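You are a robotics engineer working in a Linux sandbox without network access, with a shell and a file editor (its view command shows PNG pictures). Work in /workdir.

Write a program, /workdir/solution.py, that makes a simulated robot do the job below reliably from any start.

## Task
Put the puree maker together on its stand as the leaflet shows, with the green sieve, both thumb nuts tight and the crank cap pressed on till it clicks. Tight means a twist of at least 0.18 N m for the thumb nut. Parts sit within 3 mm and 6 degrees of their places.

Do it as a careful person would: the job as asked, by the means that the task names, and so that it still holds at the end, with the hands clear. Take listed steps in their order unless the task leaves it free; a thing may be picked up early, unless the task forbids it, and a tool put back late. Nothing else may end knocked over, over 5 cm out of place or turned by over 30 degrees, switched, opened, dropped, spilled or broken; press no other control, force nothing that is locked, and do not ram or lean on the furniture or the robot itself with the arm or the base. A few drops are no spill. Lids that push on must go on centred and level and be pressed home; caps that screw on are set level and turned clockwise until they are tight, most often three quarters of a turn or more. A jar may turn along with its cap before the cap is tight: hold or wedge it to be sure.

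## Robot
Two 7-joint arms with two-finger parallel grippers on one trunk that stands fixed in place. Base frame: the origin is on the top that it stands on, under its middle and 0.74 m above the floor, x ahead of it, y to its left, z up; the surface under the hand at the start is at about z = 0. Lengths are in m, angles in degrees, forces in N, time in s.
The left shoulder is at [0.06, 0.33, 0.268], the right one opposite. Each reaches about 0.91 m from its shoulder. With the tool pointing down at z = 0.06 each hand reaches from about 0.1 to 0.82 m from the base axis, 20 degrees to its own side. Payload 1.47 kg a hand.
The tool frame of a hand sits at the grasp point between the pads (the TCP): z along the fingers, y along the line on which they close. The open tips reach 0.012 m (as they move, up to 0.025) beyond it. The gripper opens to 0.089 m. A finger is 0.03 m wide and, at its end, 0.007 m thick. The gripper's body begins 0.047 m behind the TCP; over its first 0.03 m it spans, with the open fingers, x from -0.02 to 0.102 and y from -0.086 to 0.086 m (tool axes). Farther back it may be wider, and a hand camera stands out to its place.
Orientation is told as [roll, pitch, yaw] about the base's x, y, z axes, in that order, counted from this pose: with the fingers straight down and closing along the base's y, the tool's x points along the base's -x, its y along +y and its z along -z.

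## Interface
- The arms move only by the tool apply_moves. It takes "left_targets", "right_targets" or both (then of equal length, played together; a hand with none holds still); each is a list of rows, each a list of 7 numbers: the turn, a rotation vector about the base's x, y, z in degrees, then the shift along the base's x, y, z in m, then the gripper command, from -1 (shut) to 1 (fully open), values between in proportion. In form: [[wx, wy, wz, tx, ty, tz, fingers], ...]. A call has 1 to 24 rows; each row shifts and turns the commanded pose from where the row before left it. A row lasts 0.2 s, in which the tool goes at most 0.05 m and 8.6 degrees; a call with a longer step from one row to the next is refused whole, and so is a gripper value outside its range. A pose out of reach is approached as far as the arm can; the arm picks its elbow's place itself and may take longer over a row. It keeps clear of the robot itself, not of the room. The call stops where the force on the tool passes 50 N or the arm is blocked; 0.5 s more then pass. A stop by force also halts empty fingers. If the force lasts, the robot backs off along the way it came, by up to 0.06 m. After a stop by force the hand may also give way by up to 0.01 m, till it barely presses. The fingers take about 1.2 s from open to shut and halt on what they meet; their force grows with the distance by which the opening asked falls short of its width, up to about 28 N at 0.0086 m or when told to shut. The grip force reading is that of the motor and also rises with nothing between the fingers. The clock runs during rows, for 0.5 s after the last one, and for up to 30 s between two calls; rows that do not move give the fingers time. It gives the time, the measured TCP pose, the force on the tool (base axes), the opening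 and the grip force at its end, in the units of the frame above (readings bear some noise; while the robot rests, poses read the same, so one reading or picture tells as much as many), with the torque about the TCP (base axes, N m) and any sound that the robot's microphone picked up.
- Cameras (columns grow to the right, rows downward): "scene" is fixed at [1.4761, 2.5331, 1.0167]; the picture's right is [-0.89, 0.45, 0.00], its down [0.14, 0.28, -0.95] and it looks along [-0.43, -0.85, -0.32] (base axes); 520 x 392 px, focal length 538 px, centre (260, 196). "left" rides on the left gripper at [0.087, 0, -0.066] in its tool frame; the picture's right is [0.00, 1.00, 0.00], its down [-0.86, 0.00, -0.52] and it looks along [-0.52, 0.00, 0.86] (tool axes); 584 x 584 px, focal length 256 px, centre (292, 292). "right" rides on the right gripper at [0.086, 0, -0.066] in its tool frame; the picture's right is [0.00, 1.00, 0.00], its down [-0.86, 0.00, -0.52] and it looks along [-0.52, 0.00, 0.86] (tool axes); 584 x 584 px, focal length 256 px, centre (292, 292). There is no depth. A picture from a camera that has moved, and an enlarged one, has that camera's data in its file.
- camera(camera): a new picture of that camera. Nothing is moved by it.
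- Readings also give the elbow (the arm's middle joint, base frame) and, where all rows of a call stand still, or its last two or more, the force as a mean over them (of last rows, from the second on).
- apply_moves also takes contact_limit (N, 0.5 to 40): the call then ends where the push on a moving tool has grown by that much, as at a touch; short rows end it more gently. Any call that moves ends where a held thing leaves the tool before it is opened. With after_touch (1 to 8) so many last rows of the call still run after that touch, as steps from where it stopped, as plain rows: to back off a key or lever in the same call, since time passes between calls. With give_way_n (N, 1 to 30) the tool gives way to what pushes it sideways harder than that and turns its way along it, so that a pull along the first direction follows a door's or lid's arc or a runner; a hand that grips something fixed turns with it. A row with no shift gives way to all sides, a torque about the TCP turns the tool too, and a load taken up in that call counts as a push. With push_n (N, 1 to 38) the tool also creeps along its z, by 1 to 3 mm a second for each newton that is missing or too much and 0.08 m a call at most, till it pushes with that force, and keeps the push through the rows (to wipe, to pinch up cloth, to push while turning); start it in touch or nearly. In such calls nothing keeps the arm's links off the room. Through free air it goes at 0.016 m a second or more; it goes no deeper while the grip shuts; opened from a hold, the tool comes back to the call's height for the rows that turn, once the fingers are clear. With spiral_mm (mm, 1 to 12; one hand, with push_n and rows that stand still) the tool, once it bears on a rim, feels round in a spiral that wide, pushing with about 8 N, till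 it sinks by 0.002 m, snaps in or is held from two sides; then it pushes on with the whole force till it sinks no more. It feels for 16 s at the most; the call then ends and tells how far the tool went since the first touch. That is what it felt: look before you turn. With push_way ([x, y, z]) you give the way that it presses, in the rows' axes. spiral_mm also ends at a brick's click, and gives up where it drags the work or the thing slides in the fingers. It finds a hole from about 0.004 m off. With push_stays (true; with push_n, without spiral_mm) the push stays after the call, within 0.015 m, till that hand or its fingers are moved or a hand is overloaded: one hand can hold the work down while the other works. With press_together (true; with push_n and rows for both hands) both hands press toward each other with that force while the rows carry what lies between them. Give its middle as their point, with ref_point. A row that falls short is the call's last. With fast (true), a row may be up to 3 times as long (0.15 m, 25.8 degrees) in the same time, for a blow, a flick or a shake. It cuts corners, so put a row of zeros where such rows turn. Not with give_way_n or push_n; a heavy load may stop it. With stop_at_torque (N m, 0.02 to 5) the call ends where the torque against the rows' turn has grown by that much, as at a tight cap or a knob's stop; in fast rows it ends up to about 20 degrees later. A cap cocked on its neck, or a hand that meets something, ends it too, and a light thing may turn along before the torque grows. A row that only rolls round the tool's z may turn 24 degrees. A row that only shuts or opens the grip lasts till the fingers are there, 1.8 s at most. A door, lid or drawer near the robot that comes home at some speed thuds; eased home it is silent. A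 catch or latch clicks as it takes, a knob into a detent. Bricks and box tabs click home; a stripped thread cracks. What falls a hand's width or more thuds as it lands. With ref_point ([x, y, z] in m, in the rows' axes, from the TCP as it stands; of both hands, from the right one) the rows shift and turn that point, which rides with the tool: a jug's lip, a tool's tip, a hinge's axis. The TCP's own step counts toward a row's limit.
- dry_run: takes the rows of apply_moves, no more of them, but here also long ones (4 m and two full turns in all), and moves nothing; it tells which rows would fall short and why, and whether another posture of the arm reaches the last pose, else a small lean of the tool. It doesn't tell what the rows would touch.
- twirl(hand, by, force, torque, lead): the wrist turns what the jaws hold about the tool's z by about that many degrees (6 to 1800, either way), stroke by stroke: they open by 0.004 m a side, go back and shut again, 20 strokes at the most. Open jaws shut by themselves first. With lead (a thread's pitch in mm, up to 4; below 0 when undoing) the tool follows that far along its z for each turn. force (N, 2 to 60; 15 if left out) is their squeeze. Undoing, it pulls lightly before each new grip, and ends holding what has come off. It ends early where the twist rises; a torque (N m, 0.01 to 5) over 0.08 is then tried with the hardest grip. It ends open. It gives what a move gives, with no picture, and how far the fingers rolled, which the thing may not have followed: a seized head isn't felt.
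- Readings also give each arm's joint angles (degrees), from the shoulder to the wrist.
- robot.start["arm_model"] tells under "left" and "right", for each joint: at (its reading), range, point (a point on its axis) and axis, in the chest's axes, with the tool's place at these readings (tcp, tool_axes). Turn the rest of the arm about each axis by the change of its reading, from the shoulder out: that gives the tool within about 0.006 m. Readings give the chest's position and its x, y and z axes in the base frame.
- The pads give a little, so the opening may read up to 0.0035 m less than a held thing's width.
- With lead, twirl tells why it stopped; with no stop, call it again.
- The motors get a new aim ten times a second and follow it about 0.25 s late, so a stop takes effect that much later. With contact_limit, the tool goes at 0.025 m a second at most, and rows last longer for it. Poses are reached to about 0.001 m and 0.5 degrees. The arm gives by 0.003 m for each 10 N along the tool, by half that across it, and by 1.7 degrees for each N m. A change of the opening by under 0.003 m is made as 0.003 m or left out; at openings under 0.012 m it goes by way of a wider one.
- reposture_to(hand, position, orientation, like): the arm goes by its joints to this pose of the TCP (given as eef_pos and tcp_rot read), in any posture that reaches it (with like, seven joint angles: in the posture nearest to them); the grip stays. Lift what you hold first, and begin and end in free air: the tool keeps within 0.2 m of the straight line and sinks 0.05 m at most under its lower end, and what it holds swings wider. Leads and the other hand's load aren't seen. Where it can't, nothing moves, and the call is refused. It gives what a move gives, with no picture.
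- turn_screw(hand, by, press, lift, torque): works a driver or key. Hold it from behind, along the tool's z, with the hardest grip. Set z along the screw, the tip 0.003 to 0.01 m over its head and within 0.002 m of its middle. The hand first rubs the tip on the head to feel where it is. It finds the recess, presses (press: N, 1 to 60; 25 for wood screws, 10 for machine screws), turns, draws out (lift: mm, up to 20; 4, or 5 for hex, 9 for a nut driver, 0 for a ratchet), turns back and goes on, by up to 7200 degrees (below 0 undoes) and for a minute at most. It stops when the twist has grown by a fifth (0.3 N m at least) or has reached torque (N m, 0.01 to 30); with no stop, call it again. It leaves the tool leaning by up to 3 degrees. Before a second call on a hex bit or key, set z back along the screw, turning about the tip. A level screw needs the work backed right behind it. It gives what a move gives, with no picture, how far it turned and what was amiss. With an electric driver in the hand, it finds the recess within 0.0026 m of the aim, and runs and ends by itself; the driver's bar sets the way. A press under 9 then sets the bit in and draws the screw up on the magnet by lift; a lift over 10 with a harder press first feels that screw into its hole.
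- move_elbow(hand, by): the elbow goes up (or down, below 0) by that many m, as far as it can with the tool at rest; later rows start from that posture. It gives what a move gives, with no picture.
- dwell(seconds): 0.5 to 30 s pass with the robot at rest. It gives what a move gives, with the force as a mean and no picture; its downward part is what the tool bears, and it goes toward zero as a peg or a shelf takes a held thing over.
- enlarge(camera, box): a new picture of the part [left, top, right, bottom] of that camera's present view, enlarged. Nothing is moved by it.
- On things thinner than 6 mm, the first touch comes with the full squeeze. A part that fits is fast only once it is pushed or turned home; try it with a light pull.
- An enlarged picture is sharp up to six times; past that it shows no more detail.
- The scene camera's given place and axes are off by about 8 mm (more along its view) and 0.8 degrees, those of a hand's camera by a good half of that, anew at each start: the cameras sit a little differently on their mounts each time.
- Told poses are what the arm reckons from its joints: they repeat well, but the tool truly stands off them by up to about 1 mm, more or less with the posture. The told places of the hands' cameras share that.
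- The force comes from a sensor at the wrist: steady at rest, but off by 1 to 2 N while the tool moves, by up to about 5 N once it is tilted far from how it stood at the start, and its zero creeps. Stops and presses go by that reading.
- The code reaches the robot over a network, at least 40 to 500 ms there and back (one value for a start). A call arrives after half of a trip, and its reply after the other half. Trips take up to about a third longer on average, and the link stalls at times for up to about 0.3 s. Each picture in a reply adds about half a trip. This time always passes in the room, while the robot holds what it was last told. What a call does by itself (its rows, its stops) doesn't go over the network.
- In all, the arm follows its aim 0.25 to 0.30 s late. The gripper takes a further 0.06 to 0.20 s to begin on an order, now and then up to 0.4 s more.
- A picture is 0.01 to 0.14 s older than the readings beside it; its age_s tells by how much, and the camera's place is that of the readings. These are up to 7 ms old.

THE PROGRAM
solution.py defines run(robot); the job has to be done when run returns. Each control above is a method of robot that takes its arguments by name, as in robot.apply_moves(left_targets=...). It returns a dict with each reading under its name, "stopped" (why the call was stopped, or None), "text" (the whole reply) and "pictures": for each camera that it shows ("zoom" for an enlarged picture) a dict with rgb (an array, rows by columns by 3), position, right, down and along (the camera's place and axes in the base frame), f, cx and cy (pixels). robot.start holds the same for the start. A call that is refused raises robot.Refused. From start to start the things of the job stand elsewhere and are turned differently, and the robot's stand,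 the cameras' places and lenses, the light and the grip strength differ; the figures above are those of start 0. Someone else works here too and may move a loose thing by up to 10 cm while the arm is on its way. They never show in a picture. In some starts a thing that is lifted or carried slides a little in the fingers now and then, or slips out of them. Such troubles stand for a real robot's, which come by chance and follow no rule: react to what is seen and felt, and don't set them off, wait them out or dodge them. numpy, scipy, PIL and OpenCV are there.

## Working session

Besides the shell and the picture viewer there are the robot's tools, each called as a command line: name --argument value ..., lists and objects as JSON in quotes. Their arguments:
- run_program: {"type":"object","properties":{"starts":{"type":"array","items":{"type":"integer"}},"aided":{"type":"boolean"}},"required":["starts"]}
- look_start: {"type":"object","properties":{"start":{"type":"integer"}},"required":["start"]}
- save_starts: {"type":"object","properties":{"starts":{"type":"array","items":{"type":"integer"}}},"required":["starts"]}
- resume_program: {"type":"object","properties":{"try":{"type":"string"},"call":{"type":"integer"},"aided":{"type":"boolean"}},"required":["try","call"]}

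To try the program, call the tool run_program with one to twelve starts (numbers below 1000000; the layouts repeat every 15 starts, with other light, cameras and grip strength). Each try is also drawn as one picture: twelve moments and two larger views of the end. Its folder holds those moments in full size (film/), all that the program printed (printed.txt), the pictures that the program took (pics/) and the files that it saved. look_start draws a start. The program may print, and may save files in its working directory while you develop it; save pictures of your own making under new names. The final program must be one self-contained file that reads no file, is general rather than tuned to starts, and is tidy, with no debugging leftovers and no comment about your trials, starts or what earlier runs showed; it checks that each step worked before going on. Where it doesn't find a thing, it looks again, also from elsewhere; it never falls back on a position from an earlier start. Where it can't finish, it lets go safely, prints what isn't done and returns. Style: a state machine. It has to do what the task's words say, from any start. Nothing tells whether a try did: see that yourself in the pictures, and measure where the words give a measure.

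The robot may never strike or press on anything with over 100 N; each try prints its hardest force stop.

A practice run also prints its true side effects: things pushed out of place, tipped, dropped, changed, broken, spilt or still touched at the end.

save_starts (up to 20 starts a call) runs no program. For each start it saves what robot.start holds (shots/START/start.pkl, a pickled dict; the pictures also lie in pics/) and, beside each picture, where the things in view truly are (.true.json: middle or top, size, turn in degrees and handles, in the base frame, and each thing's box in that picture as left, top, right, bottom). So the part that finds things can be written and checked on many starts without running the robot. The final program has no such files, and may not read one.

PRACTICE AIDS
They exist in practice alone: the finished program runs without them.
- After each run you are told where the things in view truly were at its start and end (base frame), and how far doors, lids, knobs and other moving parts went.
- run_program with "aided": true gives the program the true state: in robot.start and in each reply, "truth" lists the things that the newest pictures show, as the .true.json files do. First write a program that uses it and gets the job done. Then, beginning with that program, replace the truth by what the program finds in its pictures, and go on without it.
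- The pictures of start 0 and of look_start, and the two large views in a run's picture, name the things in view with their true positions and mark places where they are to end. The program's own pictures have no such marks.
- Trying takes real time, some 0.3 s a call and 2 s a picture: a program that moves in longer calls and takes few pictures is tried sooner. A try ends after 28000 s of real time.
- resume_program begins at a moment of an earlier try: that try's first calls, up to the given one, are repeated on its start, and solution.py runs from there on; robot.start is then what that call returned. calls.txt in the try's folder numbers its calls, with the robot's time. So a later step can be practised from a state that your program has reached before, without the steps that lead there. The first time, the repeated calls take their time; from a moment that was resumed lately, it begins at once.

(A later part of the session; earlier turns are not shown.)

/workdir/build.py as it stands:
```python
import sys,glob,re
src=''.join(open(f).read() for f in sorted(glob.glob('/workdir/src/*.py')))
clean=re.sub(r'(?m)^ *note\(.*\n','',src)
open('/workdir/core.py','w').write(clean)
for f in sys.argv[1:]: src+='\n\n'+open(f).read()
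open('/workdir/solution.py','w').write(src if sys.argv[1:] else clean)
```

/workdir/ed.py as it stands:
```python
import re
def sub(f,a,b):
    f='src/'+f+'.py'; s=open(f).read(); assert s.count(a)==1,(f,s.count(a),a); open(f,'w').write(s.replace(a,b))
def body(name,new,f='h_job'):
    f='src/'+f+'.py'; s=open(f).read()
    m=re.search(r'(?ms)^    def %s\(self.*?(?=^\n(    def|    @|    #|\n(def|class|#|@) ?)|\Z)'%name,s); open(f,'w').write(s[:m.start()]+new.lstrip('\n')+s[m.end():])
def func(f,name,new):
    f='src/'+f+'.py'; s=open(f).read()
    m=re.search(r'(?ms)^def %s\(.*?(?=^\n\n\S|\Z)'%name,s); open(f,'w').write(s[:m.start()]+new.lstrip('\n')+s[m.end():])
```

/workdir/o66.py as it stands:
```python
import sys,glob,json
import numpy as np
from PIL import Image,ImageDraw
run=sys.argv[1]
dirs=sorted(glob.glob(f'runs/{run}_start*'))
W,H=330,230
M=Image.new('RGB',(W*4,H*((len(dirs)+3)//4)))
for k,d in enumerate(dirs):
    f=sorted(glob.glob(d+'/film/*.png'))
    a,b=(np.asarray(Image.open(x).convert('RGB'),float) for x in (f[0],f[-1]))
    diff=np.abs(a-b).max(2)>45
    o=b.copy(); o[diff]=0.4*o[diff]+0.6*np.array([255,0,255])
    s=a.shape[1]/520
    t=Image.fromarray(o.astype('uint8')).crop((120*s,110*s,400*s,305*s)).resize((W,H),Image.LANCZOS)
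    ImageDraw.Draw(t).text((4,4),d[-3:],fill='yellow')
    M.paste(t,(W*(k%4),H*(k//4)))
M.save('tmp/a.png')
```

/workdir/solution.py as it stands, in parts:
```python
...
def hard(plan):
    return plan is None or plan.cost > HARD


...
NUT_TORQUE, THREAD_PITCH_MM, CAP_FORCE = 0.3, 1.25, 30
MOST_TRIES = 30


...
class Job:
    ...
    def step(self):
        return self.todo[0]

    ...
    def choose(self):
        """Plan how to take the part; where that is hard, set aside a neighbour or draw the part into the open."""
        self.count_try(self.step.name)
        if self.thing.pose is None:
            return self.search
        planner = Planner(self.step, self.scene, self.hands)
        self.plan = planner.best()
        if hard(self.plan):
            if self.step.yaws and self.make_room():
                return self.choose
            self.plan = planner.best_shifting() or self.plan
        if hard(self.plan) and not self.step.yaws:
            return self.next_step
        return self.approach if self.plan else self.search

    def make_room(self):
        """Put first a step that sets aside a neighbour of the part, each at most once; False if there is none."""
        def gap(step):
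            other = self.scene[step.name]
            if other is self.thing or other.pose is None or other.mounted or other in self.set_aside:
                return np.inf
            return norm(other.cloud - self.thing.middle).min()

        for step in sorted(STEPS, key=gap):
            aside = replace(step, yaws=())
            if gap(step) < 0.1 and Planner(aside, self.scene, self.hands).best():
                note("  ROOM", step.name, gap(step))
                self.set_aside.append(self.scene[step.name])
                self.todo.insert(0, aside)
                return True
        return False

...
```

```bash
cd /workdir && cat src/g_plan.py
```

```text
# ---------------------------------------------------------------- planning

ALOFT, HOVER, LIFT, BACK_OFF = 0.36, 0.09, 0.03, 0.06
HARD = 25  # A plan that costs more is a last resort.
ROUND = tuple(range(0, 360, 15))
LIKENESS = (1, 1, 1, 1, 1, 1, 0.3)  # How much each joint counts when postures are compared.
BULK = np.array([[(0.03, -0.016, 0), (0.103, 0.016, -0.053)],
                 [(-0.056, -0.045, 0), (0.0, 0.045, -0.078)],
                 [(-0.05, -0.055, 0), (0.05, 0.055, -0.15)]])


@dataclass
class Grasp:
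    """The tool's pose in a part's frame, the width that the fingers read there, and a cost.

    A rough grasp is taken without measuring, and only serves to lay the part down again.
    """
    tool: Pose
    width: float
    cost: float
    rough: bool = False

    @property
    def opening(self):
        return min(self.width + 0.018, FULL_OPENING)


def rim_grasps(radius, z, slope, ways, leans=(0,)):
    """Grasps on a sloping wall, with the fingertips at that radius and height."""
    wall = Pose((radius, 0, z), turn(1, rad(slope)))
    return [Grasp(Pose(R=turn(2, rad(way))) @ wall @ Pose(R=turn(0, rad(lean)))
                  @ tool_at(tip_depth(0.005) * UP, rad(side)), 0.005, abs(lean) / 10)
            for way in ways for side in (90, -90) for lean in leans]


def pinch_grasps(width, z, yaws, offsets=(0,), leans=(0,)):
    """Grasps from above with the fingertips at height z, leaning about the closing line."""
    return [Grasp(Pose((x, 0, z + 0.015 * abs(np.sin(rad(lean)))), turn(2, rad(yaw)) @ turn(1, rad(lean)))
                  @ tool_at(tip_depth(width) * UP, 0), width, abs(lean) / 10)
            for yaw in yaws for x in offsets for lean in leans]


def shallow_grasps(width, yaws):
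    """Grasps on the very top of a low part, with the fingertips just above the stand's plate."""
    return [replace(grasp, cost=3) for grasp in pinch_grasps(width, PLATE_TOP + 0.0005, yaws)]


def fallen_grasps(rest, waist):
    """Grasps that close along the line about which a part has tipped over, the pads just clear of the table.

    They lean so that they still reach down when the part is turned back.
    """
    x, z, width = waist
    grip = rest.pose((x, 0, z))
    for lean, yaw in rad([(30, 180), (45, 180), (60, 0)]):
        aside = min(0, (grip[2] - 0.0015 - 0.005 * np.cos(lean)) / np.sin(lean) - 0.015)
        if aside > -0.017:
            tool = Pose(grip, turn(1, lean)) @ tool_at((aside, 0, tip_depth(width) - 0.005), yaw)
            yield Grasp(rest.pose.inverse() @ tool, width, 0, rough=True)


def any_grasps(thing):
    """Grasps from all sides on any narrow bit of a part, however it lies."""
    skin, tip = thing.skin, tip_depth(0.02) * UP
    middle = Pose((skin.min(0) + skin.max(0)) * (0.5, 0.5, 0) + max(0, skin[:, 2].min() - PLATE_TOP) * UP)
    for z in np.arange(0.002, skin[:, 2].max() - middle.p[2] - 0.006, PLATE_TOP / 2):
        for grasp in pinch_grasps(0.02, z, ROUND, np.arange(-0.042, 0.043, 0.007), range(-60, 31, 15)):
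            tool = middle @ grasp.tool
            x, y, depth = (tool.inverse()(skin) - tip).T
            between, beside = y[(abs(x) < 0.011) & (depth < -0.005)], y[(abs(x) < 0.02) & (depth < 0.003)]
            bite = len(between) / len(skin)
            if bite > 0.07 and np.ptp(beside) < min(np.ptp(between) + 0.004, 0.034):
                tool, width = tool @ Pose((0, (beside.min() + beside.max()) / 2, 0)), np.ptp(beside)
                if clearance(tool, width + 0.018, skin) > 0.004:
                    yield Grasp(thing.pose.inverse() @ tool, width, grasp.cost + 6 * ramp(bite, 0.2, 0.07), rough=True)


@dataclass
class Step:
    """How one part is taken and where it belongs.

    x, z and yaws (degrees) give its place on the stand.  It can first touch at the height `entry`
    above that place, and slides down by itself to the height `rest`.
    The spare grasps only serve to take it out of a tight spot; a step without yaws does only that.
    If it has fallen over it is taken by its waist (x, z and width) and turned back by so many degrees at a time;
    where there is no room for that, it is first moved, maybe by one of the grasps on its foot.
    """
    name: str
    x: float
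    z: float
    yaws: tuple
    entry: float
    rest: float
    grasps: list
    spare: list
    waist: tuple
    back: float = 90
    foot: list = field(default_factory=list)

    def places(self, stand):
        return [stand @ Pose.level(self.x, 0, self.z, yaw) for yaw in rad(self.yaws)]


LEANS = (-24, -13, 13, 24)
ANY_LEAN = (0, *LEANS)
BETWEEN_EARS, BESIDE_EARS = (75, 90, 105, 255, 270, 285), (45, 60, 120, 135, 225, 240, 300, 315)
STEPS = [
    Step("bowl", 0, 0.012, ROUND, 0.008, 0,
         rim_grasps(0.0458, 0.034, 9, ROUND), rim_grasps(0.0458, 0.034, 9, ROUND, (-18, 18)), (0, 0.006, 0.076), 125),
    Step("hopper", 0, 0.0675, (0, 180), 0.032, 0,
         rim_grasps(0.053, 0.0345, 29, BETWEEN_EARS), rim_grasps(0.053, 0.0345, 29, BESIDE_EARS),
         (-POST, 0.047, 0.026), 120, rim_grasps(0.0385, 0.012, 180, ROUND)),
    Step("green sieve", 0, 0.0705, ROUND, 0.014, 0,
         pinch_grasps(0.013, 0.005, ROUND, leans=ANY_LEAN), [], (0, 0, 0.082), 105),
    Step("paddle", 0, 0.0735, (0, 120, 240), 0.016, 0,
         pinch_grasps(0.011, 0.036, ROUND, leans=ANY_LEAN), [], (0, 0.058, 0.011)),
    Step("bridge bar", 0, 0.1175, (0, 180), 0.045, 0,
         pinch_grasps(0.016, 0.0015, (0, 180), (-0.031, 0.031)),
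         pinch_grasps(0.016, 0.0015, (0, 180), (-0.031, 0.031), LEANS)
         + pinch_grasps(0.016, 0.0015, (0, 180), (-0.055, 0.055), ANY_LEAN) + shallow_grasps(0.025, ROUND),
         (-0.037, 0.0035, 0.016), 120),
    *(Step(which + " thumb nut", x, 0.1255, ROUND, 0.018, 0.0075,
           pinch_grasps(0.0275, 0.004, ROUND),
           pinch_grasps(0.0275, 0.004, ROUND, leans=LEANS) + shallow_grasps(0.0275, ROUND), (0, 0.009, 0.0275))
      for which, x in zip(("first", "second"), ENDS)),
    Step("crank", 0, 0.1375, (-60,), 0.025, 0,
         pinch_grasps(0.0245, 0.002, (0, 180)),
         pinch_grasps(0.0245, 0.002, (0, 180), leans=LEANS) + pinch_grasps(0.02, 0.018, ROUND, (0.052,), ANY_LEAN),
         (0.052, 0.031, 0.02)),
    Step("crank cap", 0, 0.1495, ROUND, 0.013, 0.005,
         pinch_grasps(0.023, 0.004, ROUND),
         pinch_grasps(0.023, 0.004, ROUND, leans=LEANS) + shallow_grasps(0.023, ROUND), (0, 0.009, 0.023))]


def hand_boxes(width):
    """The hand and all that lies behind it, as boxes in the tool frame."""
    boxes = np.concatenate([gripper_boxes(width), BULK])
    boxes[:, 0, 2] = -0.3
    return boxes


def clearance(tool, width, points):
    """The least distance from the hand to points it could touch."""
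    boxes = hand_boxes(width)
    lowest = tool(boxes[0, 1] * (CUBE * (2, 2, 0) - (1, 1, -1)))[:, 2].min()
    points = points[(points[:, 2] > lowest - 0.001) & (norm(points[:, :2] - tool.p[:2]) < 0.25)]
    local = tool.inverse()(points).T
    x, y, z = (np.maximum(0, np.maximum(low[:, None] - along, along - high[:, None]))
               for along, low, high in zip(local, boxes[:, 0].T, boxes[:, 1].T))
    return np.sqrt((x * x + y * y + z * z).min(initial=0.01))


def crowding(tool, width, points):
    """A cost for little room round the hand, infinite where it would not fit."""
    room = clearance(tool, width, points)
    return np.inf if room < 0.003 else 16 * max(0, 1 - room / 0.018) ** 3


def hidden(thing, eye, points):
    """The share of a thing that others, given by points on them, hide from an eye."""
    targets = thing.cloud[::len(thing.cloud) // 10, None]
    points = points[(points[:, 2] > 0.03) & (norm(points[:, :2] - thing.middle[:2]) < 0.15)]
    offsets, rays = points - targets, unit(eye - targets)
    along = (offsets * rays).sum(2, keepdims=True).clip(0.01)
    return np.mean((norm(offsets - along * rays) < 0.006).any(1))


def posture_for(hand, pose, like=None):
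    """The best joint angles for a pose and their cost; near the given ones, if any."""
    arm = hand.arm
    q = arm.postures(pose)
    q = q[abs(q[:, 4]) < rad(100)]
    if not len(q):
        return None, np.inf
    elbow, wrist = arm.forward(q)[:2]
    cost = arm.strain(q) + 30 * np.maximum(0, 0.33 - elbow[:, 2])
    limbs = np.r_[np.linspace(elbow, wrist, 6), np.linspace(wrist, pose((0, 0, -0.25)), 3)][..., :2]
    for column, radius in (((0, 0), 0.08), (arm.shoulder[:2] * (1, -1), 0.13)):
        cost += 10 * np.maximum(0, 1 - (norm(limbs - column).min(0) - radius) / 0.05) ** 2
    wrist_line = pose(np.linspace(-0.06, -0.3, 9)[:, None] * UP)
    cost += 10 * ramp(norm(wrist_line - arm.shoulder * (1, -1, 1)).min(), 0.195, 0.17) ** 2
    if like is not None:
        cost += (np.maximum(0, abs(q - like) - rad([15, 60, 15, 70, 30, 60, 20])) ** 2).sum(1) * 4
    return q[cost.argmin()], cost.min()


def aloft(hand, pose):
    """A pose high above the given one, drawn in or out to where the arm is at ease."""
    out = (pose.p - hand.arm.shoulder) * (1, 1, 0)
    return pose.shifted(unit(out) * min(0, 0.6 - norm(out))).at_height(ALOFT)


def backed(tool, distance):
    return tool.shifted(-distance * tool.R[:, 2])


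@dataclass
class Plan:
    """A hand, its grasp, the part's goal (aside, or on the stand), and the postures on the way."""
    cost: float
    hand: Hand
    grasp: Grasp
    goal: Pose
    aside: bool
    pick: np.ndarray
    place: np.ndarray
    stage: np.ndarray = None


def hard(plan):
    return plan is None or plan.cost > HARD


class Planner:
    """Finds the best way to bring a part to its place, or else a step nearer to it."""

    def __init__(self, step, scene, hands):
        self.step, self.scene, self.hands, self.thing = step, scene, hands, scene[step.name]
        self.points, self.known = scene.obstacles(but=self.thing), {}
        self.tree = cKDTree(self.points)

    def best(self):
        """The best plan, or None; the more roundabout kinds are only tried where there is no easy one."""
        step, skin = self.step, self.thing.skin
        if self.thing.askew:
            grasps = [replace(grasp, rough=True) for grasp in step.grasps + step.spare]
            direct = [*self.settings_aside(grasps), *(self.rightings() if self.thing.rest.tip > 70 else ())]
            easy, roundabout = 12 if skin[:, 2].min() > 2 * PLATE_TOP else HARD, self.shiftings()
        elif np.mean(skin[:, 2] < self.scene.floor(skin) - 0.003) > 0.07 and (plan := self.best_shifting()):
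            return plan  # It lies half on the stand's plate.
        elif self.thing.rest.tip:
            direct, easy, roundabout = list(self.rightings()), 7, self.shiftings()
        else:
            direct = [plan for hand in self.hands for plan in self.plans(
                hand, step.grasps, [(place, 0) for place in step.places(hand.stand)], False)]
            easy, roundabout = 7, self.settings_aside(step.grasps + step.spare)
        return self.first_of(plan for plan in direct if plan.cost < easy) or self.first_of(chain(direct, roundabout))

    def best_shifting(self):
        return self.first_of(self.shiftings())

    def first_of(self, plans):
        """The cheapest of the plans whose grasp can be reached from high above."""
        for plan in sorted(plans, key=lambda plan: plan.cost):
            tool = self.thing.pose @ plan.grasp.tool
            hover = backed(tool, HOVER)
            stage = aloft(plan.hand, hover)
            way = [tool, *(hover.toward(stage, share) for share in np.linspace(0, 1, 8))]
            plan.stage, cost = posture_for(plan.hand, stage, plan.pick)
            if cost < 20 and all(clearance(pose, plan.grasp.opening, self.points) > 0.003 for pose in way):
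                return plan
        return None

    def fouls(self, tool, grasp):
        """Whether the hand would sink into the floor or, in a rough grasp, close on another thing as well."""
        corners = tool(np.concatenate([low + CUBE * (high - low) for low, high in hand_boxes(grasp.opening)]))
        sinks = (corners[:, 2] < self.scene.floor(corners) - 0.001).any()
        return sinks or grasp.rough and clearance(tool, 0, self.points) < 0.001

    def rate(self, hand, part, grasp, rise):
        """The posture for a grasp on the part in some pose, and its cost."""
        tool = part @ grasp.tool
        key = (hand.side, grasp.rough, *np.round(tool.p, 3), *np.round(tool.R, 2).ravel())
            room = np.inf if self.fouls(tool, grasp) else crowding(tool, grasp.opening, self.points)
            q, cost = posture_for(hand, tool) if room < np.inf else (None, np.inf)
            if q is not None:
                cost += room + posture_for(hand, backed(tool, HOVER).shifted(rise * UP), q)[1] / 2
                cost += sum(5 * ramp(deg(abs(q - other) * LIKENESS).max(), 40, 10) for other in hand.shunned)
                if grasp.rough:
                    forearm = hand.arm.limbs(q)[13:-3]
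                    gap = (self.tree.query(forearm[:, :3])[0] - forearm[:, 3]).min()
                    cost += 10 * ramp(gap, 0.07, 0.045) if gap > 0.045 else np.inf
            self.known[key] = q, cost

    def picks(self, hand, grasps):
        for grasp in grasps:
            q, cost = self.rate(hand, self.thing.pose, grasp, 0.08)
            if cost < np.inf:
                eye = backed(self.thing.pose @ grasp.tool, HOVER)(hand.lens.p)
                yield cost + grasp.cost + 12 * hidden(self.thing, eye, self.points), q, grasp

    def plans(self, hand, grasps, goals, aside=True):
        """Plans with the best of the grasps, for goals given with the cost of what is left to do from there."""
        for pick_cost, pick, grasp in sorted(self.picks(hand, grasps), key=lambda item: item[0])[:8 if aside else 40]:
            for goal, cost in goals:
                place, place_cost = self.rate(hand, goal, grasp, 0)
                if cost + place_cost < np.inf:
                    cost += pick_cost + place_cost + 0.15 * abs(place - pick).sum()
                    yield Plan(cost, hand, grasp, goal, aside, pick, place)

    def settings_aside(self, grasps):
        """Plans that stand the part in the open, with the cost of bringing it to its place from there."""
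        def least(hand, poses, grasp):
            return min((self.rate(hand, pose, grasp, 0)[1] for pose in poses), default=0)

        ways = [(hand, grasp, 4.5 + grasp.cost + least(hand, self.step.places(hand.stand), grasp))
                for hand, grasp in product(self.hands, self.step.grasps)]
        spots = [(spot, min(HARD, *(cost + least(hand, [spot], grasp) for hand, grasp, cost in ways)))
                 for spot in self.scene.free_spots(self.thing, 6)]
        for hand in self.hands:
            yield from self.plans(hand, grasps, spots)

    def open_ground(self, back):
        """Free places for the part, turned back by so many degrees, and the cost of righting it from there."""
        rest, waist = self.thing.rest, self.step.waist
        after = self.thing.shape.rest(rest.tip - back, rest.roll)
        then = list(product(self.hands, fallen_grasps(after, waist))) if after.tip > 70 else ()
        goals = [spot @ after.pose for spot in self.scene.free_spots(self.thing, 12)]
        return [(goal, min((6 + self.rate(hand, goal, grasp, 0.08)[1] for hand, grasp in then), default=0)
                 + 6 * (after.tip == 180)) for goal in goals]

    def rightings(self):
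        """Plans that turn a fallen part back, onto its side or so far that it drops upright."""
        rest, goals = self.thing.rest, self.open_ground(self.step.back)
        rolls = self.thing.shape.twins if rest.tip == 180 else [Pose()]
        for hand, grasp, roll in product(self.hands, fallen_grasps(rest, self.step.waist), rolls):
            if not self.thing.askew or clearance(self.thing.pose @ grasp.tool, grasp.opening, self.thing.skin) > 0.002:
                drops = [(goal.shifted(0.015 * UP) @ roll.inverse(), cost) for goal, cost in goals]
                yield from self.plans(hand, [replace(grasp, tool=roll @ grasp.tool)], drops)

    def shiftings(self):
        """Plans that take the part anyhow and lay it in the open as it lies."""
        grasps = [*any_grasps(self.thing), *(replace(grasp, rough=True) for grasp in self.step.foot)]
        goals = self.open_ground(0)
        for hand in self.hands:
            yield from self.plans(hand, grasps, goals)


def early_steps(todo, scene, hands):
    """Steps that set aside the parts which, even if a little nearer to the stand, would get hard to take."""
    def cost(step, scene):
        planner = Planner(step, scene, hands)
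        if hard(plan := planner.best()):
            plan = planner.best_shifting() or plan
        return plan.cost + HARD * plan.grasp.rough if plan else 100

    later, steps = copy(scene), []
    later.things = [copy(thing) for thing in scene.things]
    for step in todo:
        aside, thing = replace(step, yaws=()), later[step.name]
        if thing.pose:
            thing.pose = thing.pose.shifted(0.008 * unit(scene.stand.pose.p - thing.pose.p))
            if (delayed := cost(step, later)) > 9 and cost(aside, scene) < delayed - 1.5:
                steps.append(aside)
        thing.pose = step.places(scene.stand.pose)[0]
    return steps


def carry_paths(plan, start, end, held, shape, points):
    """Ways for the tool from above start to above end that keep hand and part clear, low ones first.

    A thumb nut has no business above the open hopper, so it goes round that if it can.
    """
    shares, levels = np.linspace(0, 1, 49), np.arange(LIFT, 0.33, 0.02)
    _, _, swept, frames = plan.hand.arm.forward(plan.pick + shares[:, None] * (plan.place - plan.pick))
    swing = np.unwrap([Pose(R=frame @ frames[0].T).yaw for frame in frames])[-1]
    swing += wrap(Pose(R=end.R @ start.R.T).yaw - swing)
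    line = start.p + shares[:, None] * (end.p - start.p)
    bow = swept - swept[0] - shares[:, None] * (swept[-1] - swept[0])
    tracks = [(line + bow, 0), (line, 0)]
    if shape is NUT:
        across = np.sin(np.pi * shares)[:, None] * unit(np.cross(UP, end.p - start.p))
        tracks += [(line + side * across, abs(side) / 2) for side in (-0.04, 0.04, -0.08, 0.08, -0.12, 0.12)]
        tracks = [(track, cost + np.mean(norm((track - plan.hand.stand.p)[:, :2]) < 0.074)) for track, cost in tracks]
    under = start.p[2] - (start @ held).p[2]
    trees = [cKDTree(points[points[:, 2] > level - 0.02, :2]) for level in levels]

    def least_height(tool):
        margin = min(0.02, *(0.008 + 0.3 * norm((tool.p - other.p)[:2]) for other in (start, end)))
        part = (tool @ held)(shape.cloud)[:, :2]
        return next((z for z, tree in zip(levels + under, trees) if tree.query(part)[0].min() > margin
                     and clearance(tool.at_height(z), plan.grasp.width, points) > margin), ALOFT)

    ways = []
    for (track, cost), turns in product(tracks, (shares, ramp(shares, 0.4, 1), ramp(shares, 0, 0.6))):
        tools = [Pose(p, turn(2, swing * share) @ start.R) for p, share in zip(track, turns)]
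        need = np.array([least_height(tool) for tool in tools])
        need[[0, -1]] = np.maximum(need[[0, -1]], (start.p[2], end.p[2]))
        need = np.array([need[max(i - 4, 0):i + 5].max() for i in range(0, len(tools), 4)])
        heights = np.minimum(np.maximum.accumulate(need), np.maximum.accumulate(need[::-1])[::-1])
        ways.append((round(cost + heights.mean() + heights.max(), 2), heights, tools[::4]))
    for floor, (_, heights, tools) in product((0, 0.14, 0.24), sorted(ways, key=lambda way: way[0])):
        yield [tool.at_height(max(z, floor)) for tool, z in zip(tools, heights)]


def viewpoints(thing, scene, hands):
    """Hands and postures for a slanting look at a thing from up to three sides."""
    points, choices = scene.obstacles(but=thing), []
    for hand, way, spin in product(hands, rad(ROUND[::2]), rad([0, -40, 40])):
        tool = tool_at((*thing.middle[:2] - 0.14 * np.array([np.cos(way), np.sin(way)]), ALOFT), way + spin)
        q, cost = posture_for(hand, tool)
        if cost < 10:
            choices.append((cost + abs(spin) + 30 * hidden(thing, tool(hand.lens.p), points), way, hand, q))
    choices.sort(key=lambda choice: choice[0])
    chosen = []
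    for apart, (cost, way, hand, q) in product(rad([80, 50]), choices):
        if len(chosen) < 3 and cost < choices[0][0] + 12 and all(abs(wrap(way - other[0])) > apart for other in chosen):
            chosen.append((way, hand, q))
    return sorted(((hand, q) for _, hand, q in chosen), key=lambda choice: choice[0].side)
```

```bash
cd /workdir && cat > tmp/e1.py <<'EOF'
from ed import *
sub('h_job', """        if hard(self.plan) and not self.step.yaws:
            return self.next_step
        return self.approach""", """        if not self.step.yaws and (self.plan is None or self.tries > MOST_TRIES_ASIDE):
            return self.next_step
        return self.approach""")
sub('h_job', "MOST_TRIES = 30\n", "MOST_TRIES, MOST_TRIES_ASIDE = 30, 7\n")
sub('h_job', """                self.todo.insert(0, aside)
                return True""", """                self.todo[:0], self.tries = [aside], 0
                return True""")
EOF
PYTHONPATH=. python3 tmp/e1.py && python3 build.py && export OMP_NUM_THREADS=1 && time python3 o69.py 0 15 2>&1 | tail -30; awk 'length>120' solution.py | wc -l; grep -n "note(\|truth" solution.py | head; wc -l solution.py
```

```text
0 [0.31, 0.19] 7.5 ['paddle aside 6', 'nut aside 7', 'crank aside 7'] 25
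1 [0.3, -0.19] 6.6 ['sieve aside 7', 'cap aside 6'] 21
2 [0.31, 0.19] 6.5 ['bar aside 5', 'crank aside 6'] 14
3 [0.23, 0.2] 8.1 ['nut aside 8'] 15
4 [0.3, -0.19] 7.3 ['nut aside 7'] 11
5 [0.31, 0.19] 8.2 ['nut aside 8', 'cap aside 8', 'nut aside 7'] 18
6 [0.3, -0.19] 6.4 ['nut aside 6'] 12
7 [0.3, -0.19] 8.0 ['nut aside 6', 'cap aside 8'] 20
8 [0.18, 0.1] 8.2 ['bar aside 8'] 17
9 [0.31, 0.19] 7.5 ['crank aside 6', 'nut aside 7', 'cap aside 7'] 22
10 [0.31, 0.19] 7.5 ['nut aside 8'] 9
11 [0.31, 0.2] 7.6 ['nut aside 8'] 13
12 [0.3, -0.19] 8.4 ['nut aside 8', 'nut aside 6'] 16
13 [0.23, 0.11] 6.9 [] 6
14 [0.31, 0.2] 6.6 ['nut aside 5', 'nut aside 7', 'crank aside 5'] 21
0
1963 solution.py
real	2m8.448s
user	3m53.469s
sys	0m8.679s
```

run_program --starts '[263,264,265,266,267,268,269,270,271,272,273,274]'

```text
start 263: the program ran to its end; ended at 907 s after 418 calls; force stops 0; side effects: none; picture: runs/045_start263/film.png
truly, at the start (base frame, m): puree bowl middle [0.024, 0.21, 0.026], turned -93.0 degrees; puree hopper middle [0.258, 0.25, 0.025], turned 89.0 degrees; fine sieve middle [0.124, 0.48, 0.009], turned 11.0 degrees; puree paddle middle [0.241, -0.046, 0.044], turned -66.0 degrees; bridge bar middle [0.056, -0.205, 0.008], turned 5.0 degrees; puree crank middle [0.241, -0.193, 0.02], turned -92.0 degrees; thumb nut middle [0.147, -0.101, 0.009], turned -28.0 degrees; thumb nut middle [0.362, 0.055, 0.009], turned -121.0 degrees; crank cap middle [0.329, -0.189, 0.01], turned 99.0 degrees; stoneware crock middle [0.55, -0.345, 0.043], turned -90.0 degrees; coarse sieve middle [0.27, 0.515, 0.009], turned -90.0 degrees; leaflet middle [0.533, 0.029, 0.133], turned -88.0 degrees
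truly, at the end (base frame, m): puree bowl middle [0.181, 0.104, 0.038], turned 13.0 degrees; puree hopper middle [0.18, 0.104, 0.093], turned 90.0 degrees; fine sieve middle [0.181, 0.104, 0.08], turned -64.0 degrees; puree paddle middle [0.179, 0.103, 0.118], turned -91.0 degrees; bridge bar middle [0.181, 0.105, 0.126], turned 90.0 degrees; puree crank middle [0.157, 0.091, 0.156], turned -151.0 degrees; thumb nut middle [0.18, 0.19, 0.134], turned -68.0 degrees; thumb nut middle [0.18, 0.02, 0.134], turned 176.0 degrees; crank cap middle [0.181, 0.104, 0.16], turned 95.0 degrees
The bridge bar slipped out of the fingers.
The puree maker is assembled.

start 264: the program ran to its end; ended at 1060 s after 417 calls; force stops 0; side effects: none; picture: runs/045_start264/film.png
truly, at the start (base frame, m): puree bowl middle [0.271, 0.357, 0.026], turned -111.0 degrees; puree hopper middle [0.52, 0.219, 0.025], turned -134.0 degrees; fine sieve middle [0.43, 0.538, 0.009], turned 97.0 degrees; puree paddle middle [0.206, -0.066, 0.044], turned -91.0 degrees; bridge bar middle [0.342, -0.072, 0.008], turned 58.0 degrees; puree crank middle [0.177, 0.228, 0.02], turned 57.0 degrees; thumb nut middle [0.15, 0.129, 0.009], turned -106.0 degrees; thumb nut middle [0.371, 0.105, 0.009], turned 117.0 degrees; crank cap middle [0.116, -0.202, 0.01], turned 38.0 degrees; leaflet middle [0.595, -0.032, 0.133], turned -134.0 degrees
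truly, at the end (base frame, m): puree bowl middle [0.309, 0.195, 0.038], turned -144.0 degrees; puree hopper middle [0.308, 0.194, 0.093], turned -135.0 degrees; fine sieve middle [0.308, 0.195, 0.08], turned 37.0 degrees; puree paddle middle [0.308, 0.193, 0.118], turned -13.0 degrees; bridge bar middle [0.307, 0.194, 0.126], turned 44.0 degrees; puree crank middle [0.282, 0.202, 0.156], turned 166.0 degrees; thumb nut middle [0.368, 0.255, 0.134], turned -153.0 degrees; thumb nut middle [0.247, 0.134, 0.134], turned 171.0 degrees; crank cap middle [0.308, 0.195, 0.16], turned 43.0 degrees
The bowl slipped out of the fingers.
The puree maker is assembled.

start 265: the program ran to its end; ended at 773 s after 321 calls; force stops 0; side effects: none; picture: runs/045_start265/film.png
truly, at the start (base frame, m): puree bowl middle [0.281, 0.401, 0.026], turned 26.0 degrees; puree hopper middle [0.517, 0.293, 0.025], turned -24.0 degrees; fine sieve middle [0.603, 0.534, 0.009], turned 86.0 degrees; puree paddle middle [0.177, 0.114, 0.045], turned -31.0 degrees; bridge bar middle [0.167, -0.182, 0.008], turned -13.0 degrees; puree crank middle [0.384, 0.035, 0.02], turned 77.0 degrees; thumb nut middle [0.347, 0.101, 0.009], turned 102.0 degrees; crank cap middle [0.232, -0.035, 0.01], turned 179.0 degrees; leaflet middle [0.607, -0.016, 0.133], turned -130.0 degrees; coarse sieve middle [0.661, 0.421, 0.009], turned -135.0 degrees
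truly, at the end (base frame, m): puree bowl middle [0.308, 0.194, 0.038], turned -17.0 degrees; puree hopper middle [0.308, 0.195, 0.093], turned -135.0 degrees; fine sieve middle [0.307, 0.194, 0.08], turned 42.0 degrees; puree paddle middle [0.307, 0.192, 0.118], turned -16.0 degrees; bridge bar middle [0.307, 0.194, 0.126], turned 45.0 degrees; puree crank middle [0.281, 0.201, 0.156], turned 164.0 degrees; thumb nut middle [0.368, 0.255, 0.134], turned 71.0 degrees; thumb nut middle [0.247, 0.134, 0.134], turned 32.0 degrees; crank cap middle [0.307, 0.194, 0.16], turned -151.0 degrees
The puree maker is assembled.

start 266: the program ran to its end; ended at 1012 s after 423 calls; force stops 0; side effects: none; picture: runs/045_start266/film.png
truly, at the start (base frame, m): puree bowl middle [0.434, 0.118, 0.026], turned -146.0 degrees; puree hopper middle [0.545, 0.264, 0.025], turned -131.0 degrees; fine sieve middle [0.345, 0.397, 0.009], turned 51.0 degrees; puree paddle middle [0.331, 0.02, 0.044], turned 34.0 degrees; bridge bar middle [0.024, 0.139, 0.008], turned -22.0 degrees; puree crank middle [0.138, 0.062, 0.02], turned -151.0 degrees; thumb nut middle [0.199, -0.157, 0.009], turned 94.0 degrees; thumb nut middle [0.189, 0.287, 0.009], turned -158.0 degrees; crank cap middle [0.115, -0.083, 0.01], turned -94.0 degrees; leaflet middle [0.609, 0.007, 0.133], turned -127.0 degrees
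truly, at the end (base frame, m): puree bowl middle [0.308, 0.194, 0.038], turned -133.0 degrees; puree hopper middle [0.308, 0.195, 0.093], turned 45.0 degrees; fine sieve middle [0.308, 0.195, 0.08], turned 6.0 degrees; puree paddle middle [0.308, 0.192, 0.118], turned -14.0 degrees; bridge bar middle [0.308, 0.194, 0.126], turned -135.0 degrees; puree crank middle [0.282, 0.201, 0.156], turned 166.0 degrees; thumb nut middle [0.247, 0.134, 0.134], turned -48.0 degrees; thumb nut middle [0.368, 0.255, 0.134], turned -99.0 degrees; crank cap middle [0.308, 0.195, 0.16], turned -107.0 degrees
The second thumb nut slipped out of the fingers.
The second thumb nut slipped out of the fingers.
The puree maker is assembled.

start 267: the program ran to its end; ended at 906 s after 380 calls; force stops 0; side effects: none; picture: runs/045_start267/film.png
truly, at the start (base frame, m): puree bowl middle [0.171, -0.224, 0.026], turned -139.0 degrees; puree hopper middle [0.277, -0.023, 0.025], turned 75.0 degrees; fine sieve middle [0.091, -0.11, 0.009], turned -56.0 degrees; puree paddle middle [0.488, -0.23, 0.044], turned 4.0 degrees; bridge bar middle [0.382, -0.445, 0.008], turned 128.0 degrees; puree crank middle [0.597, -0.309, 0.02], turned 166.0 degrees; thumb nut middle [0.415, -0.159, 0.009], turned -42.0 degrees; thumb nut middle [0.311, -0.312, 0.009], turned 122.0 degrees; crank cap middle [0.697, -0.269, 0.01], turned 32.0 degrees; leaflet middle [0.569, 0.013, 0.133], turned -44.0 degrees
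truly, at the end (base frame, m): puree bowl middle [0.3, -0.188, 0.038], turned -110.0 degrees; puree hopper middle [0.3, -0.187, 0.093], turned 135.0 degrees; fine sieve middle [0.3, -0.187, 0.08], turned -26.0 degrees; puree paddle middle [0.303, -0.186, 0.118], turned 77.0 degrees; bridge bar middle [0.301, -0.187, 0.126], turned 135.0 degrees; puree crank middle [0.295, -0.213, 0.156], turned -104.0 degrees; thumb nut middle [0.24, -0.127, 0.134], turned -44.0 degrees; thumb nut middle [0.361, -0.248, 0.134], turned 44.0 degrees; crank cap middle [0.301, -0.187, 0.16], turned 63.0 degrees
The puree maker is assembled.

start 268: the program ran to its end; ended at 755 s after 300 calls; force stops 0; side effects: none; picture: runs/045_start268/film.png
truly, at the start (base frame, m): puree bowl middle [0.093, 0.167, 0.026], turned 174.0 degrees; puree hopper middle [0.353, 0.301, 0.025], turned -87.0 degrees; fine sieve middle [0.213, 0.404, 0.009], turned 91.0 degrees; puree paddle middle [0.312, -0.139, 0.044], turned 149.0 degrees; bridge bar middle [0.179, -0.118, 0.008], turned 80.0 degrees; puree crank middle [0.396, 0.124, 0.02], turned -33.0 degrees; thumb nut middle [0.077, -0.087, 0.009], turned -70.0 degrees; thumb nut middle [0.46, -0.139, 0.009], turned -78.0 degrees; crank cap middle [0.394, -0.303, 0.01], turned 91.0 degrees; leaflet middle [0.572, 0.185, 0.133], turned -89.0 degrees; coarse sieve middle [0.32, 0.515, 0.009], turned -90.0 degrees
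truly, at the end (base frame, m): puree bowl middle [0.23, 0.103, 0.038], turned -139.0 degrees; puree hopper middle [0.23, 0.104, 0.093], turned -90.0 degrees; fine sieve middle [0.231, 0.104, 0.08], turned 60.0 degrees; puree paddle middle [0.23, 0.107, 0.118], turned 151.0 degrees; bridge bar middle [0.231, 0.104, 0.126], turned 90.0 degrees; puree crank middle [0.207, 0.091, 0.156], turned -149.0 degrees; thumb nut middle [0.23, 0.02, 0.134], turned -108.0 degrees; thumb nut middle [0.23, 0.19, 0.134], turned -63.0 degrees; crank cap middle [0.23, 0.105, 0.16], turned 149.0 degrees
The puree maker is assembled.

start 269: the program ran to its end; ended at 927 s after 375 calls; force stops 0; side effects: none; picture: runs/045_start269/film.png
truly, at the start (base frame, m): puree bowl middle [0.375, 0.413, 0.026], turned -156.0 degrees; puree hopper middle [0.551, 0.262, 0.025], turned -132.0 degrees; fine sieve middle [0.46, 0.523, 0.009], turned -10.0 degrees; puree paddle middle [0.181, -0.155, 0.044], turned -133.0 degrees; bridge bar middle [0.117, -0.024, 0.008], turned 43.0 degrees; puree crank middle [0.325, 0.041, 0.02], turned -63.0 degrees; thumb nut middle [0.264, 0.306, 0.009], turned 9.0 degrees; thumb nut middle [0.397, 0.134, 0.009], turned 10.0 degrees; crank cap middle [0.157, 0.164, 0.01], turned -20.0 degrees; leaflet middle [0.555, -0.033, 0.133], turned -129.0 degrees
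truly, at the end (base frame, m): puree bowl middle [0.308, 0.194, 0.038], turned 159.0 degrees; puree hopper middle [0.307, 0.194, 0.093], turned 45.0 degrees; fine sieve middle [0.308, 0.194, 0.08], turned -70.0 degrees; puree paddle middle [0.306, 0.196, 0.118], turned -135.0 degrees; bridge bar middle [0.308, 0.194, 0.126], turned 45.0 degrees; puree crank middle [0.282, 0.202, 0.156], turned 165.0 degrees; thumb nut middle [0.368, 0.255, 0.134], turned 0.0 degrees; thumb nut middle [0.247, 0.134, 0.134], turned 93.0 degrees; crank cap middle [0.308, 0.195, 0.16], turned -34.0 degrees
The puree maker is assembled.

start 270: the program ran to its end; ended at 992 s after 407 calls; force stops 0; side effects: none; picture: runs/045_start270/film.png
truly, at the start (base frame, m): puree bowl middle [0.314, 0.38, 0.026], turned -173.0 degrees; puree hopper middle [0.495, 0.289, 0.025], turned -141.0 degrees; fine sieve middle [0.417, 0.519, 0.009], turned -38.0 degrees; puree paddle middle [0.209, 0.256, 0.044], turned 144.0 degrees; bridge bar middle [0.275, -0.131, 0.008], turned -47.0 degrees; puree crank middle [0.057, 0.093, 0.02], turned 144.0 degrees; thumb nut middle [0.299, 0.061, 0.009], turned -39.0 degrees; thumb nut middle [0.175, 0.152, 0.009], turned -40.0 degrees; crank cap middle [0.135, 0.118, 0.01], turned 51.0 degrees; leaflet middle [0.555, -0.036, 0.133], turned -141.0 degrees; coarse sieve middle [0.661, 0.421, 0.009], turned -135.0 degrees
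truly, at the end (base frame, m): puree bowl middle [0.307, 0.193, 0.038], turned 142.0 degrees; puree hopper middle [0.308, 0.194, 0.093], turned -135.0 degrees; fine sieve middle [0.308, 0.194, 0.08], turned -97.0 degrees; puree paddle middle [0.31, 0.196, 0.118], turned 106.0 degrees; bridge bar middle [0.308, 0.194, 0.126], turned 45.0 degrees; puree crank middle [0.282, 0.2, 0.156], turned 166.0 degrees; thumb nut middle [0.368, 0.255, 0.134], turned -53.0 degrees; thumb nut middle [0.247, 0.134, 0.134], turned -59.0 degrees; crank cap middle [0.308, 0.194, 0.16], turned 21.0 degrees
The first thumb nut slipped out of the fingers.
The puree maker is assembled.

start 271: the program ran to its end; ended at 795 s after 329 calls; force stops 0; side effects: none; picture: runs/045_start271/film.png
truly, at the start (base frame, m): puree hopper middle [0.287, -0.029, 0.025], turned -115.0 degrees; fine sieve middle [0.223, -0.292, 0.009], turned 65.0 degrees; puree paddle middle [0.456, -0.222, 0.044], turned -158.0 degrees; bridge bar middle [0.459, -0.451, 0.008], turned -79.0 degrees; puree crank middle [0.539, -0.302, 0.02], turned -128.0 degrees; thumb nut middle [0.633, -0.351, 0.009], turned 162.0 degrees; thumb nut middle [0.445, -0.075, 0.009], turned -76.0 degrees; crank cap middle [0.395, -0.135, 0.01], turned 54.0 degrees; leaflet middle [0.504, 0.08, 0.133], turned -46.0 degrees
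truly, at the end (base frame, m): puree bowl middle [0.3, -0.188, 0.038], turned 41.0 degrees; puree hopper middle [0.3, -0.187, 0.093], turned -45.0 degrees; fine sieve middle [0.3, -0.187, 0.08], turned -70.0 degrees; puree paddle middle [0.299, -0.186, 0.118], turned -164.0 degrees; bridge bar middle [0.3, -0.188, 0.126], turned -45.0 degrees; puree crank middle [0.293, -0.213, 0.156], turned -105.0 degrees; thumb nut middle [0.361, -0.247, 0.134], turned 150.0 degrees; thumb nut middle [0.24, -0.127, 0.134], turned -131.0 degrees; crank cap middle [0.301, -0.188, 0.16], turned 61.0 degrees
The puree maker is assembled.

start 272: the program ran to its end; ended at 1044 s after 431 calls; force stops 0; side effects: none; picture: runs/045_start272/film.png
truly, at the start (base frame, m): puree bowl middle [0.336, 0.438, 0.026], turned -8.0 degrees; puree hopper middle [0.526, 0.31, 0.025], turned -124.0 degrees; fine sieve middle [0.473, 0.505, 0.009], turned -8.0 degrees; puree paddle middle [0.266, 0.02, 0.044], turned 32.0 degrees; bridge bar middle [0.093, 0.021, 0.008], turned -44.0 degrees; puree crank middle [0.159, 0.17, 0.02], turned -155.0 degrees; thumb nut middle [0.282, -0.165, 0.009], turned 80.0 degrees; thumb nut middle [0.353, 0.049, 0.009], turned 89.0 degrees; crank cap middle [0.398, 0.098, 0.01], turned 150.0 degrees; leaflet middle [0.628, 0.006, 0.133], turned -139.0 degrees
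truly, at the end (base frame, m): puree bowl middle [0.308, 0.196, 0.038], turned -64.0 degrees; puree hopper middle [0.308, 0.194, 0.093], turned 45.0 degrees; fine sieve middle [0.308, 0.194, 0.08], turned -50.0 degrees; puree paddle middle [0.309, 0.192, 0.118], turned -15.0 degrees; bridge bar middle [0.308, 0.194, 0.126], turned 45.0 degrees; puree crank middle [0.283, 0.202, 0.157], turned 162.0 degrees; thumb nut middle [0.368, 0.255, 0.134], turned 104.0 degrees; thumb nut middle [0.247, 0.134, 0.134], turned 64.0 degrees; crank cap middle [0.309, 0.194, 0.16], turned 165.0 degrees
The puree maker is assembled.

start 273: the program ran to its end; ended at 876 s after 354 calls; force stops 0; side effects: none; picture: runs/045_start273/film.png
truly, at the start (base frame, m): puree bowl middle [0.196, 0.412, 0.026], turned -168.0 degrees; puree hopper middle [0.374, 0.412, 0.025], turned -89.0 degrees; fine sieve middle [0.08, 0.591, 0.009], turned -35.0 degrees; puree paddle middle [0.401, 0.241, 0.044], turned -13.0 degrees; bridge bar middle [0.052, 0.168, 0.008], turned 38.0 degrees; puree crank middle [0.277, -0.106, 0.02], turned 47.0 degrees; thumb nut middle [0.364, 0.164, 0.009], turned -13.0 degrees; thumb nut middle [0.274, 0.066, 0.009], turned 15.0 degrees; crank cap middle [0.136, 0.028, 0.01], turned -124.0 degrees; coarse sieve middle [0.32, 0.615, 0.009], turned -90.0 degrees; leaflet middle [0.589, 0.151, 0.133], turned -94.0 degrees
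truly, at the end (base frame, m): puree bowl middle [0.23, 0.205, 0.038], turned 145.0 degrees; puree hopper middle [0.23, 0.205, 0.093], turned -90.0 degrees; fine sieve middle [0.23, 0.205, 0.08], turned -109.0 degrees; puree paddle middle [0.232, 0.203, 0.118], turned 30.0 degrees; bridge bar middle [0.23, 0.204, 0.126], turned -90.0 degrees; puree crank middle [0.207, 0.191, 0.156], turned -150.0 degrees; thumb nut middle [0.23, 0.29, 0.134], turned -144.0 degrees; thumb nut middle [0.23, 0.12, 0.134], turned 18.0 degrees; crank cap middle [0.23, 0.204, 0.16], turned -81.0 degrees
The puree maker is assembled.

start 274: the program ran to its end; ended at 820 s after 343 calls; force stops 0; side effects: none; picture: runs/045_start274/film.png
truly, at the start (base frame, m): puree bowl middle [0.36, -0.065, 0.026], turned -165.0 degrees; puree hopper middle [0.238, 0.072, 0.025], turned -44.0 degrees; fine sieve middle [0.099, -0.165, 0.009], turned -111.0 degrees; puree paddle middle [0.435, -0.308, 0.044], turned 172.0 degrees; bridge bar middle [0.303, -0.456, 0.008], turned 157.0 degrees; puree crank middle [0.478, -0.434, 0.02], turned -26.0 degrees; thumb nut middle [0.177, -0.297, 0.009], turned -109.0 degrees; thumb nut middle [0.541, -0.199, 0.009], turned -16.0 degrees; crank cap middle [0.586, -0.225, 0.01], turned 162.0 degrees; leaflet middle [0.547, 0.043, 0.133], turned -49.0 degrees
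truly, at the end (base frame, m): puree bowl middle [0.301, -0.188, 0.038], turned 162.0 degrees; puree hopper middle [0.301, -0.188, 0.093], turned -45.0 degrees; fine sieve middle [0.3, -0.187, 0.08], turned -80.0 degrees; puree paddle middle [0.299, -0.186, 0.118], turned -165.0 degrees; bridge bar middle [0.3, -0.187, 0.126], turned 135.0 degrees; puree crank middle [0.294, -0.213, 0.156], turned -105.0 degrees; thumb nut middle [0.24, -0.127, 0.134], turned 166.0 degrees; thumb nut middle [0.361, -0.248, 0.134], turned -41.0 degrees; crank cap middle [0.3, -0.188, 0.16], turned -180.0 degrees
The puree maker is assembled.
```

```bash
cd /workdir && cp solution.py tmp/clean_v13.py && rm -rf tmp/src_v13 && cp -r src tmp/src_v13 && python3 o65.py 045 && cp tmp/a.png tmp/m45.png; python3 o66.py 045; cp tmp/a.png tmp/d45.png; cat o65.py
```

```text
{'position': [0.2628, 0.1271, 0.2955], 'right': [0.2539, -0.9673, 0.0029], 'down': [-0.8289, -0.216, 0.5161], 'along': [-0.4985, -0.1335, -0.8565], 'f': 1527.2, 'cx': 309.9, 'cy': 244.3, 'age_s': 0.101}
import sys,glob,json,re
import numpy as np
from PIL import Image,ImageDraw
run=sys.argv[1]
dirs=sorted(glob.glob(f'runs/{run}_start*'))
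W=330
M=Image.new('RGB',(W*4,W*((len(dirs)+3)//4)))
for k,d in enumerate(dirs):
    js=sorted(glob.glob(d+'/pics/*.json'),key=lambda f:int(re.search(r'/(\d+)_',f[len(d):]).group(1)))
    js=[j for j in js if 'true' not in j]
    last=json.load(open(js[-1]))
    if k==0: print(last)
    # stand position from the last zoom (looks at the cap)
    P=np.array(last['position']);im=Image.open(js[-1][:-5]+'.png')
    ray=np.array(last['along'])+np.array(last['right'])*(im.width/2-last['cx'])/last['f']+np.array(last['down'])*(im.height/2-last['cy'])/last['f']
    S=P+ray*(0.16-P[2])/ray[2]
    best=None
    for j in js[::-1][:14]:
        if 'zoom' in j or 'scene' in j: continue
        c=json.load(open(j)); v=S-[0,0,.03]-np.array(c['position'])
        z=v@c['along']
        if z<0.05: continue
        u=c['cx']+c['f']*(v@c['right'])/z; w=c['cy']+c['f']*(v@c['down'])/z
        if 40<u<544 and 30<w<400: best=(j,u,w,c['f']*0.13/z); break
    if best:
        j,u,w,r=best
        t=Image.open(j[:-5]+'.png').crop((u-r,w-r,u+r,w+r)).resize((W,W),Image.LANCZOS)
        ImageDraw.Draw(t).text((4,4),d[-3:]+' '+j.split('/')[-1]+' of '+js[-1].split('/')[-1],fill='yellow')
        M.paste(t,(W*(k%4),W*(k//4)))
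M.save('tmp/a.png')
```

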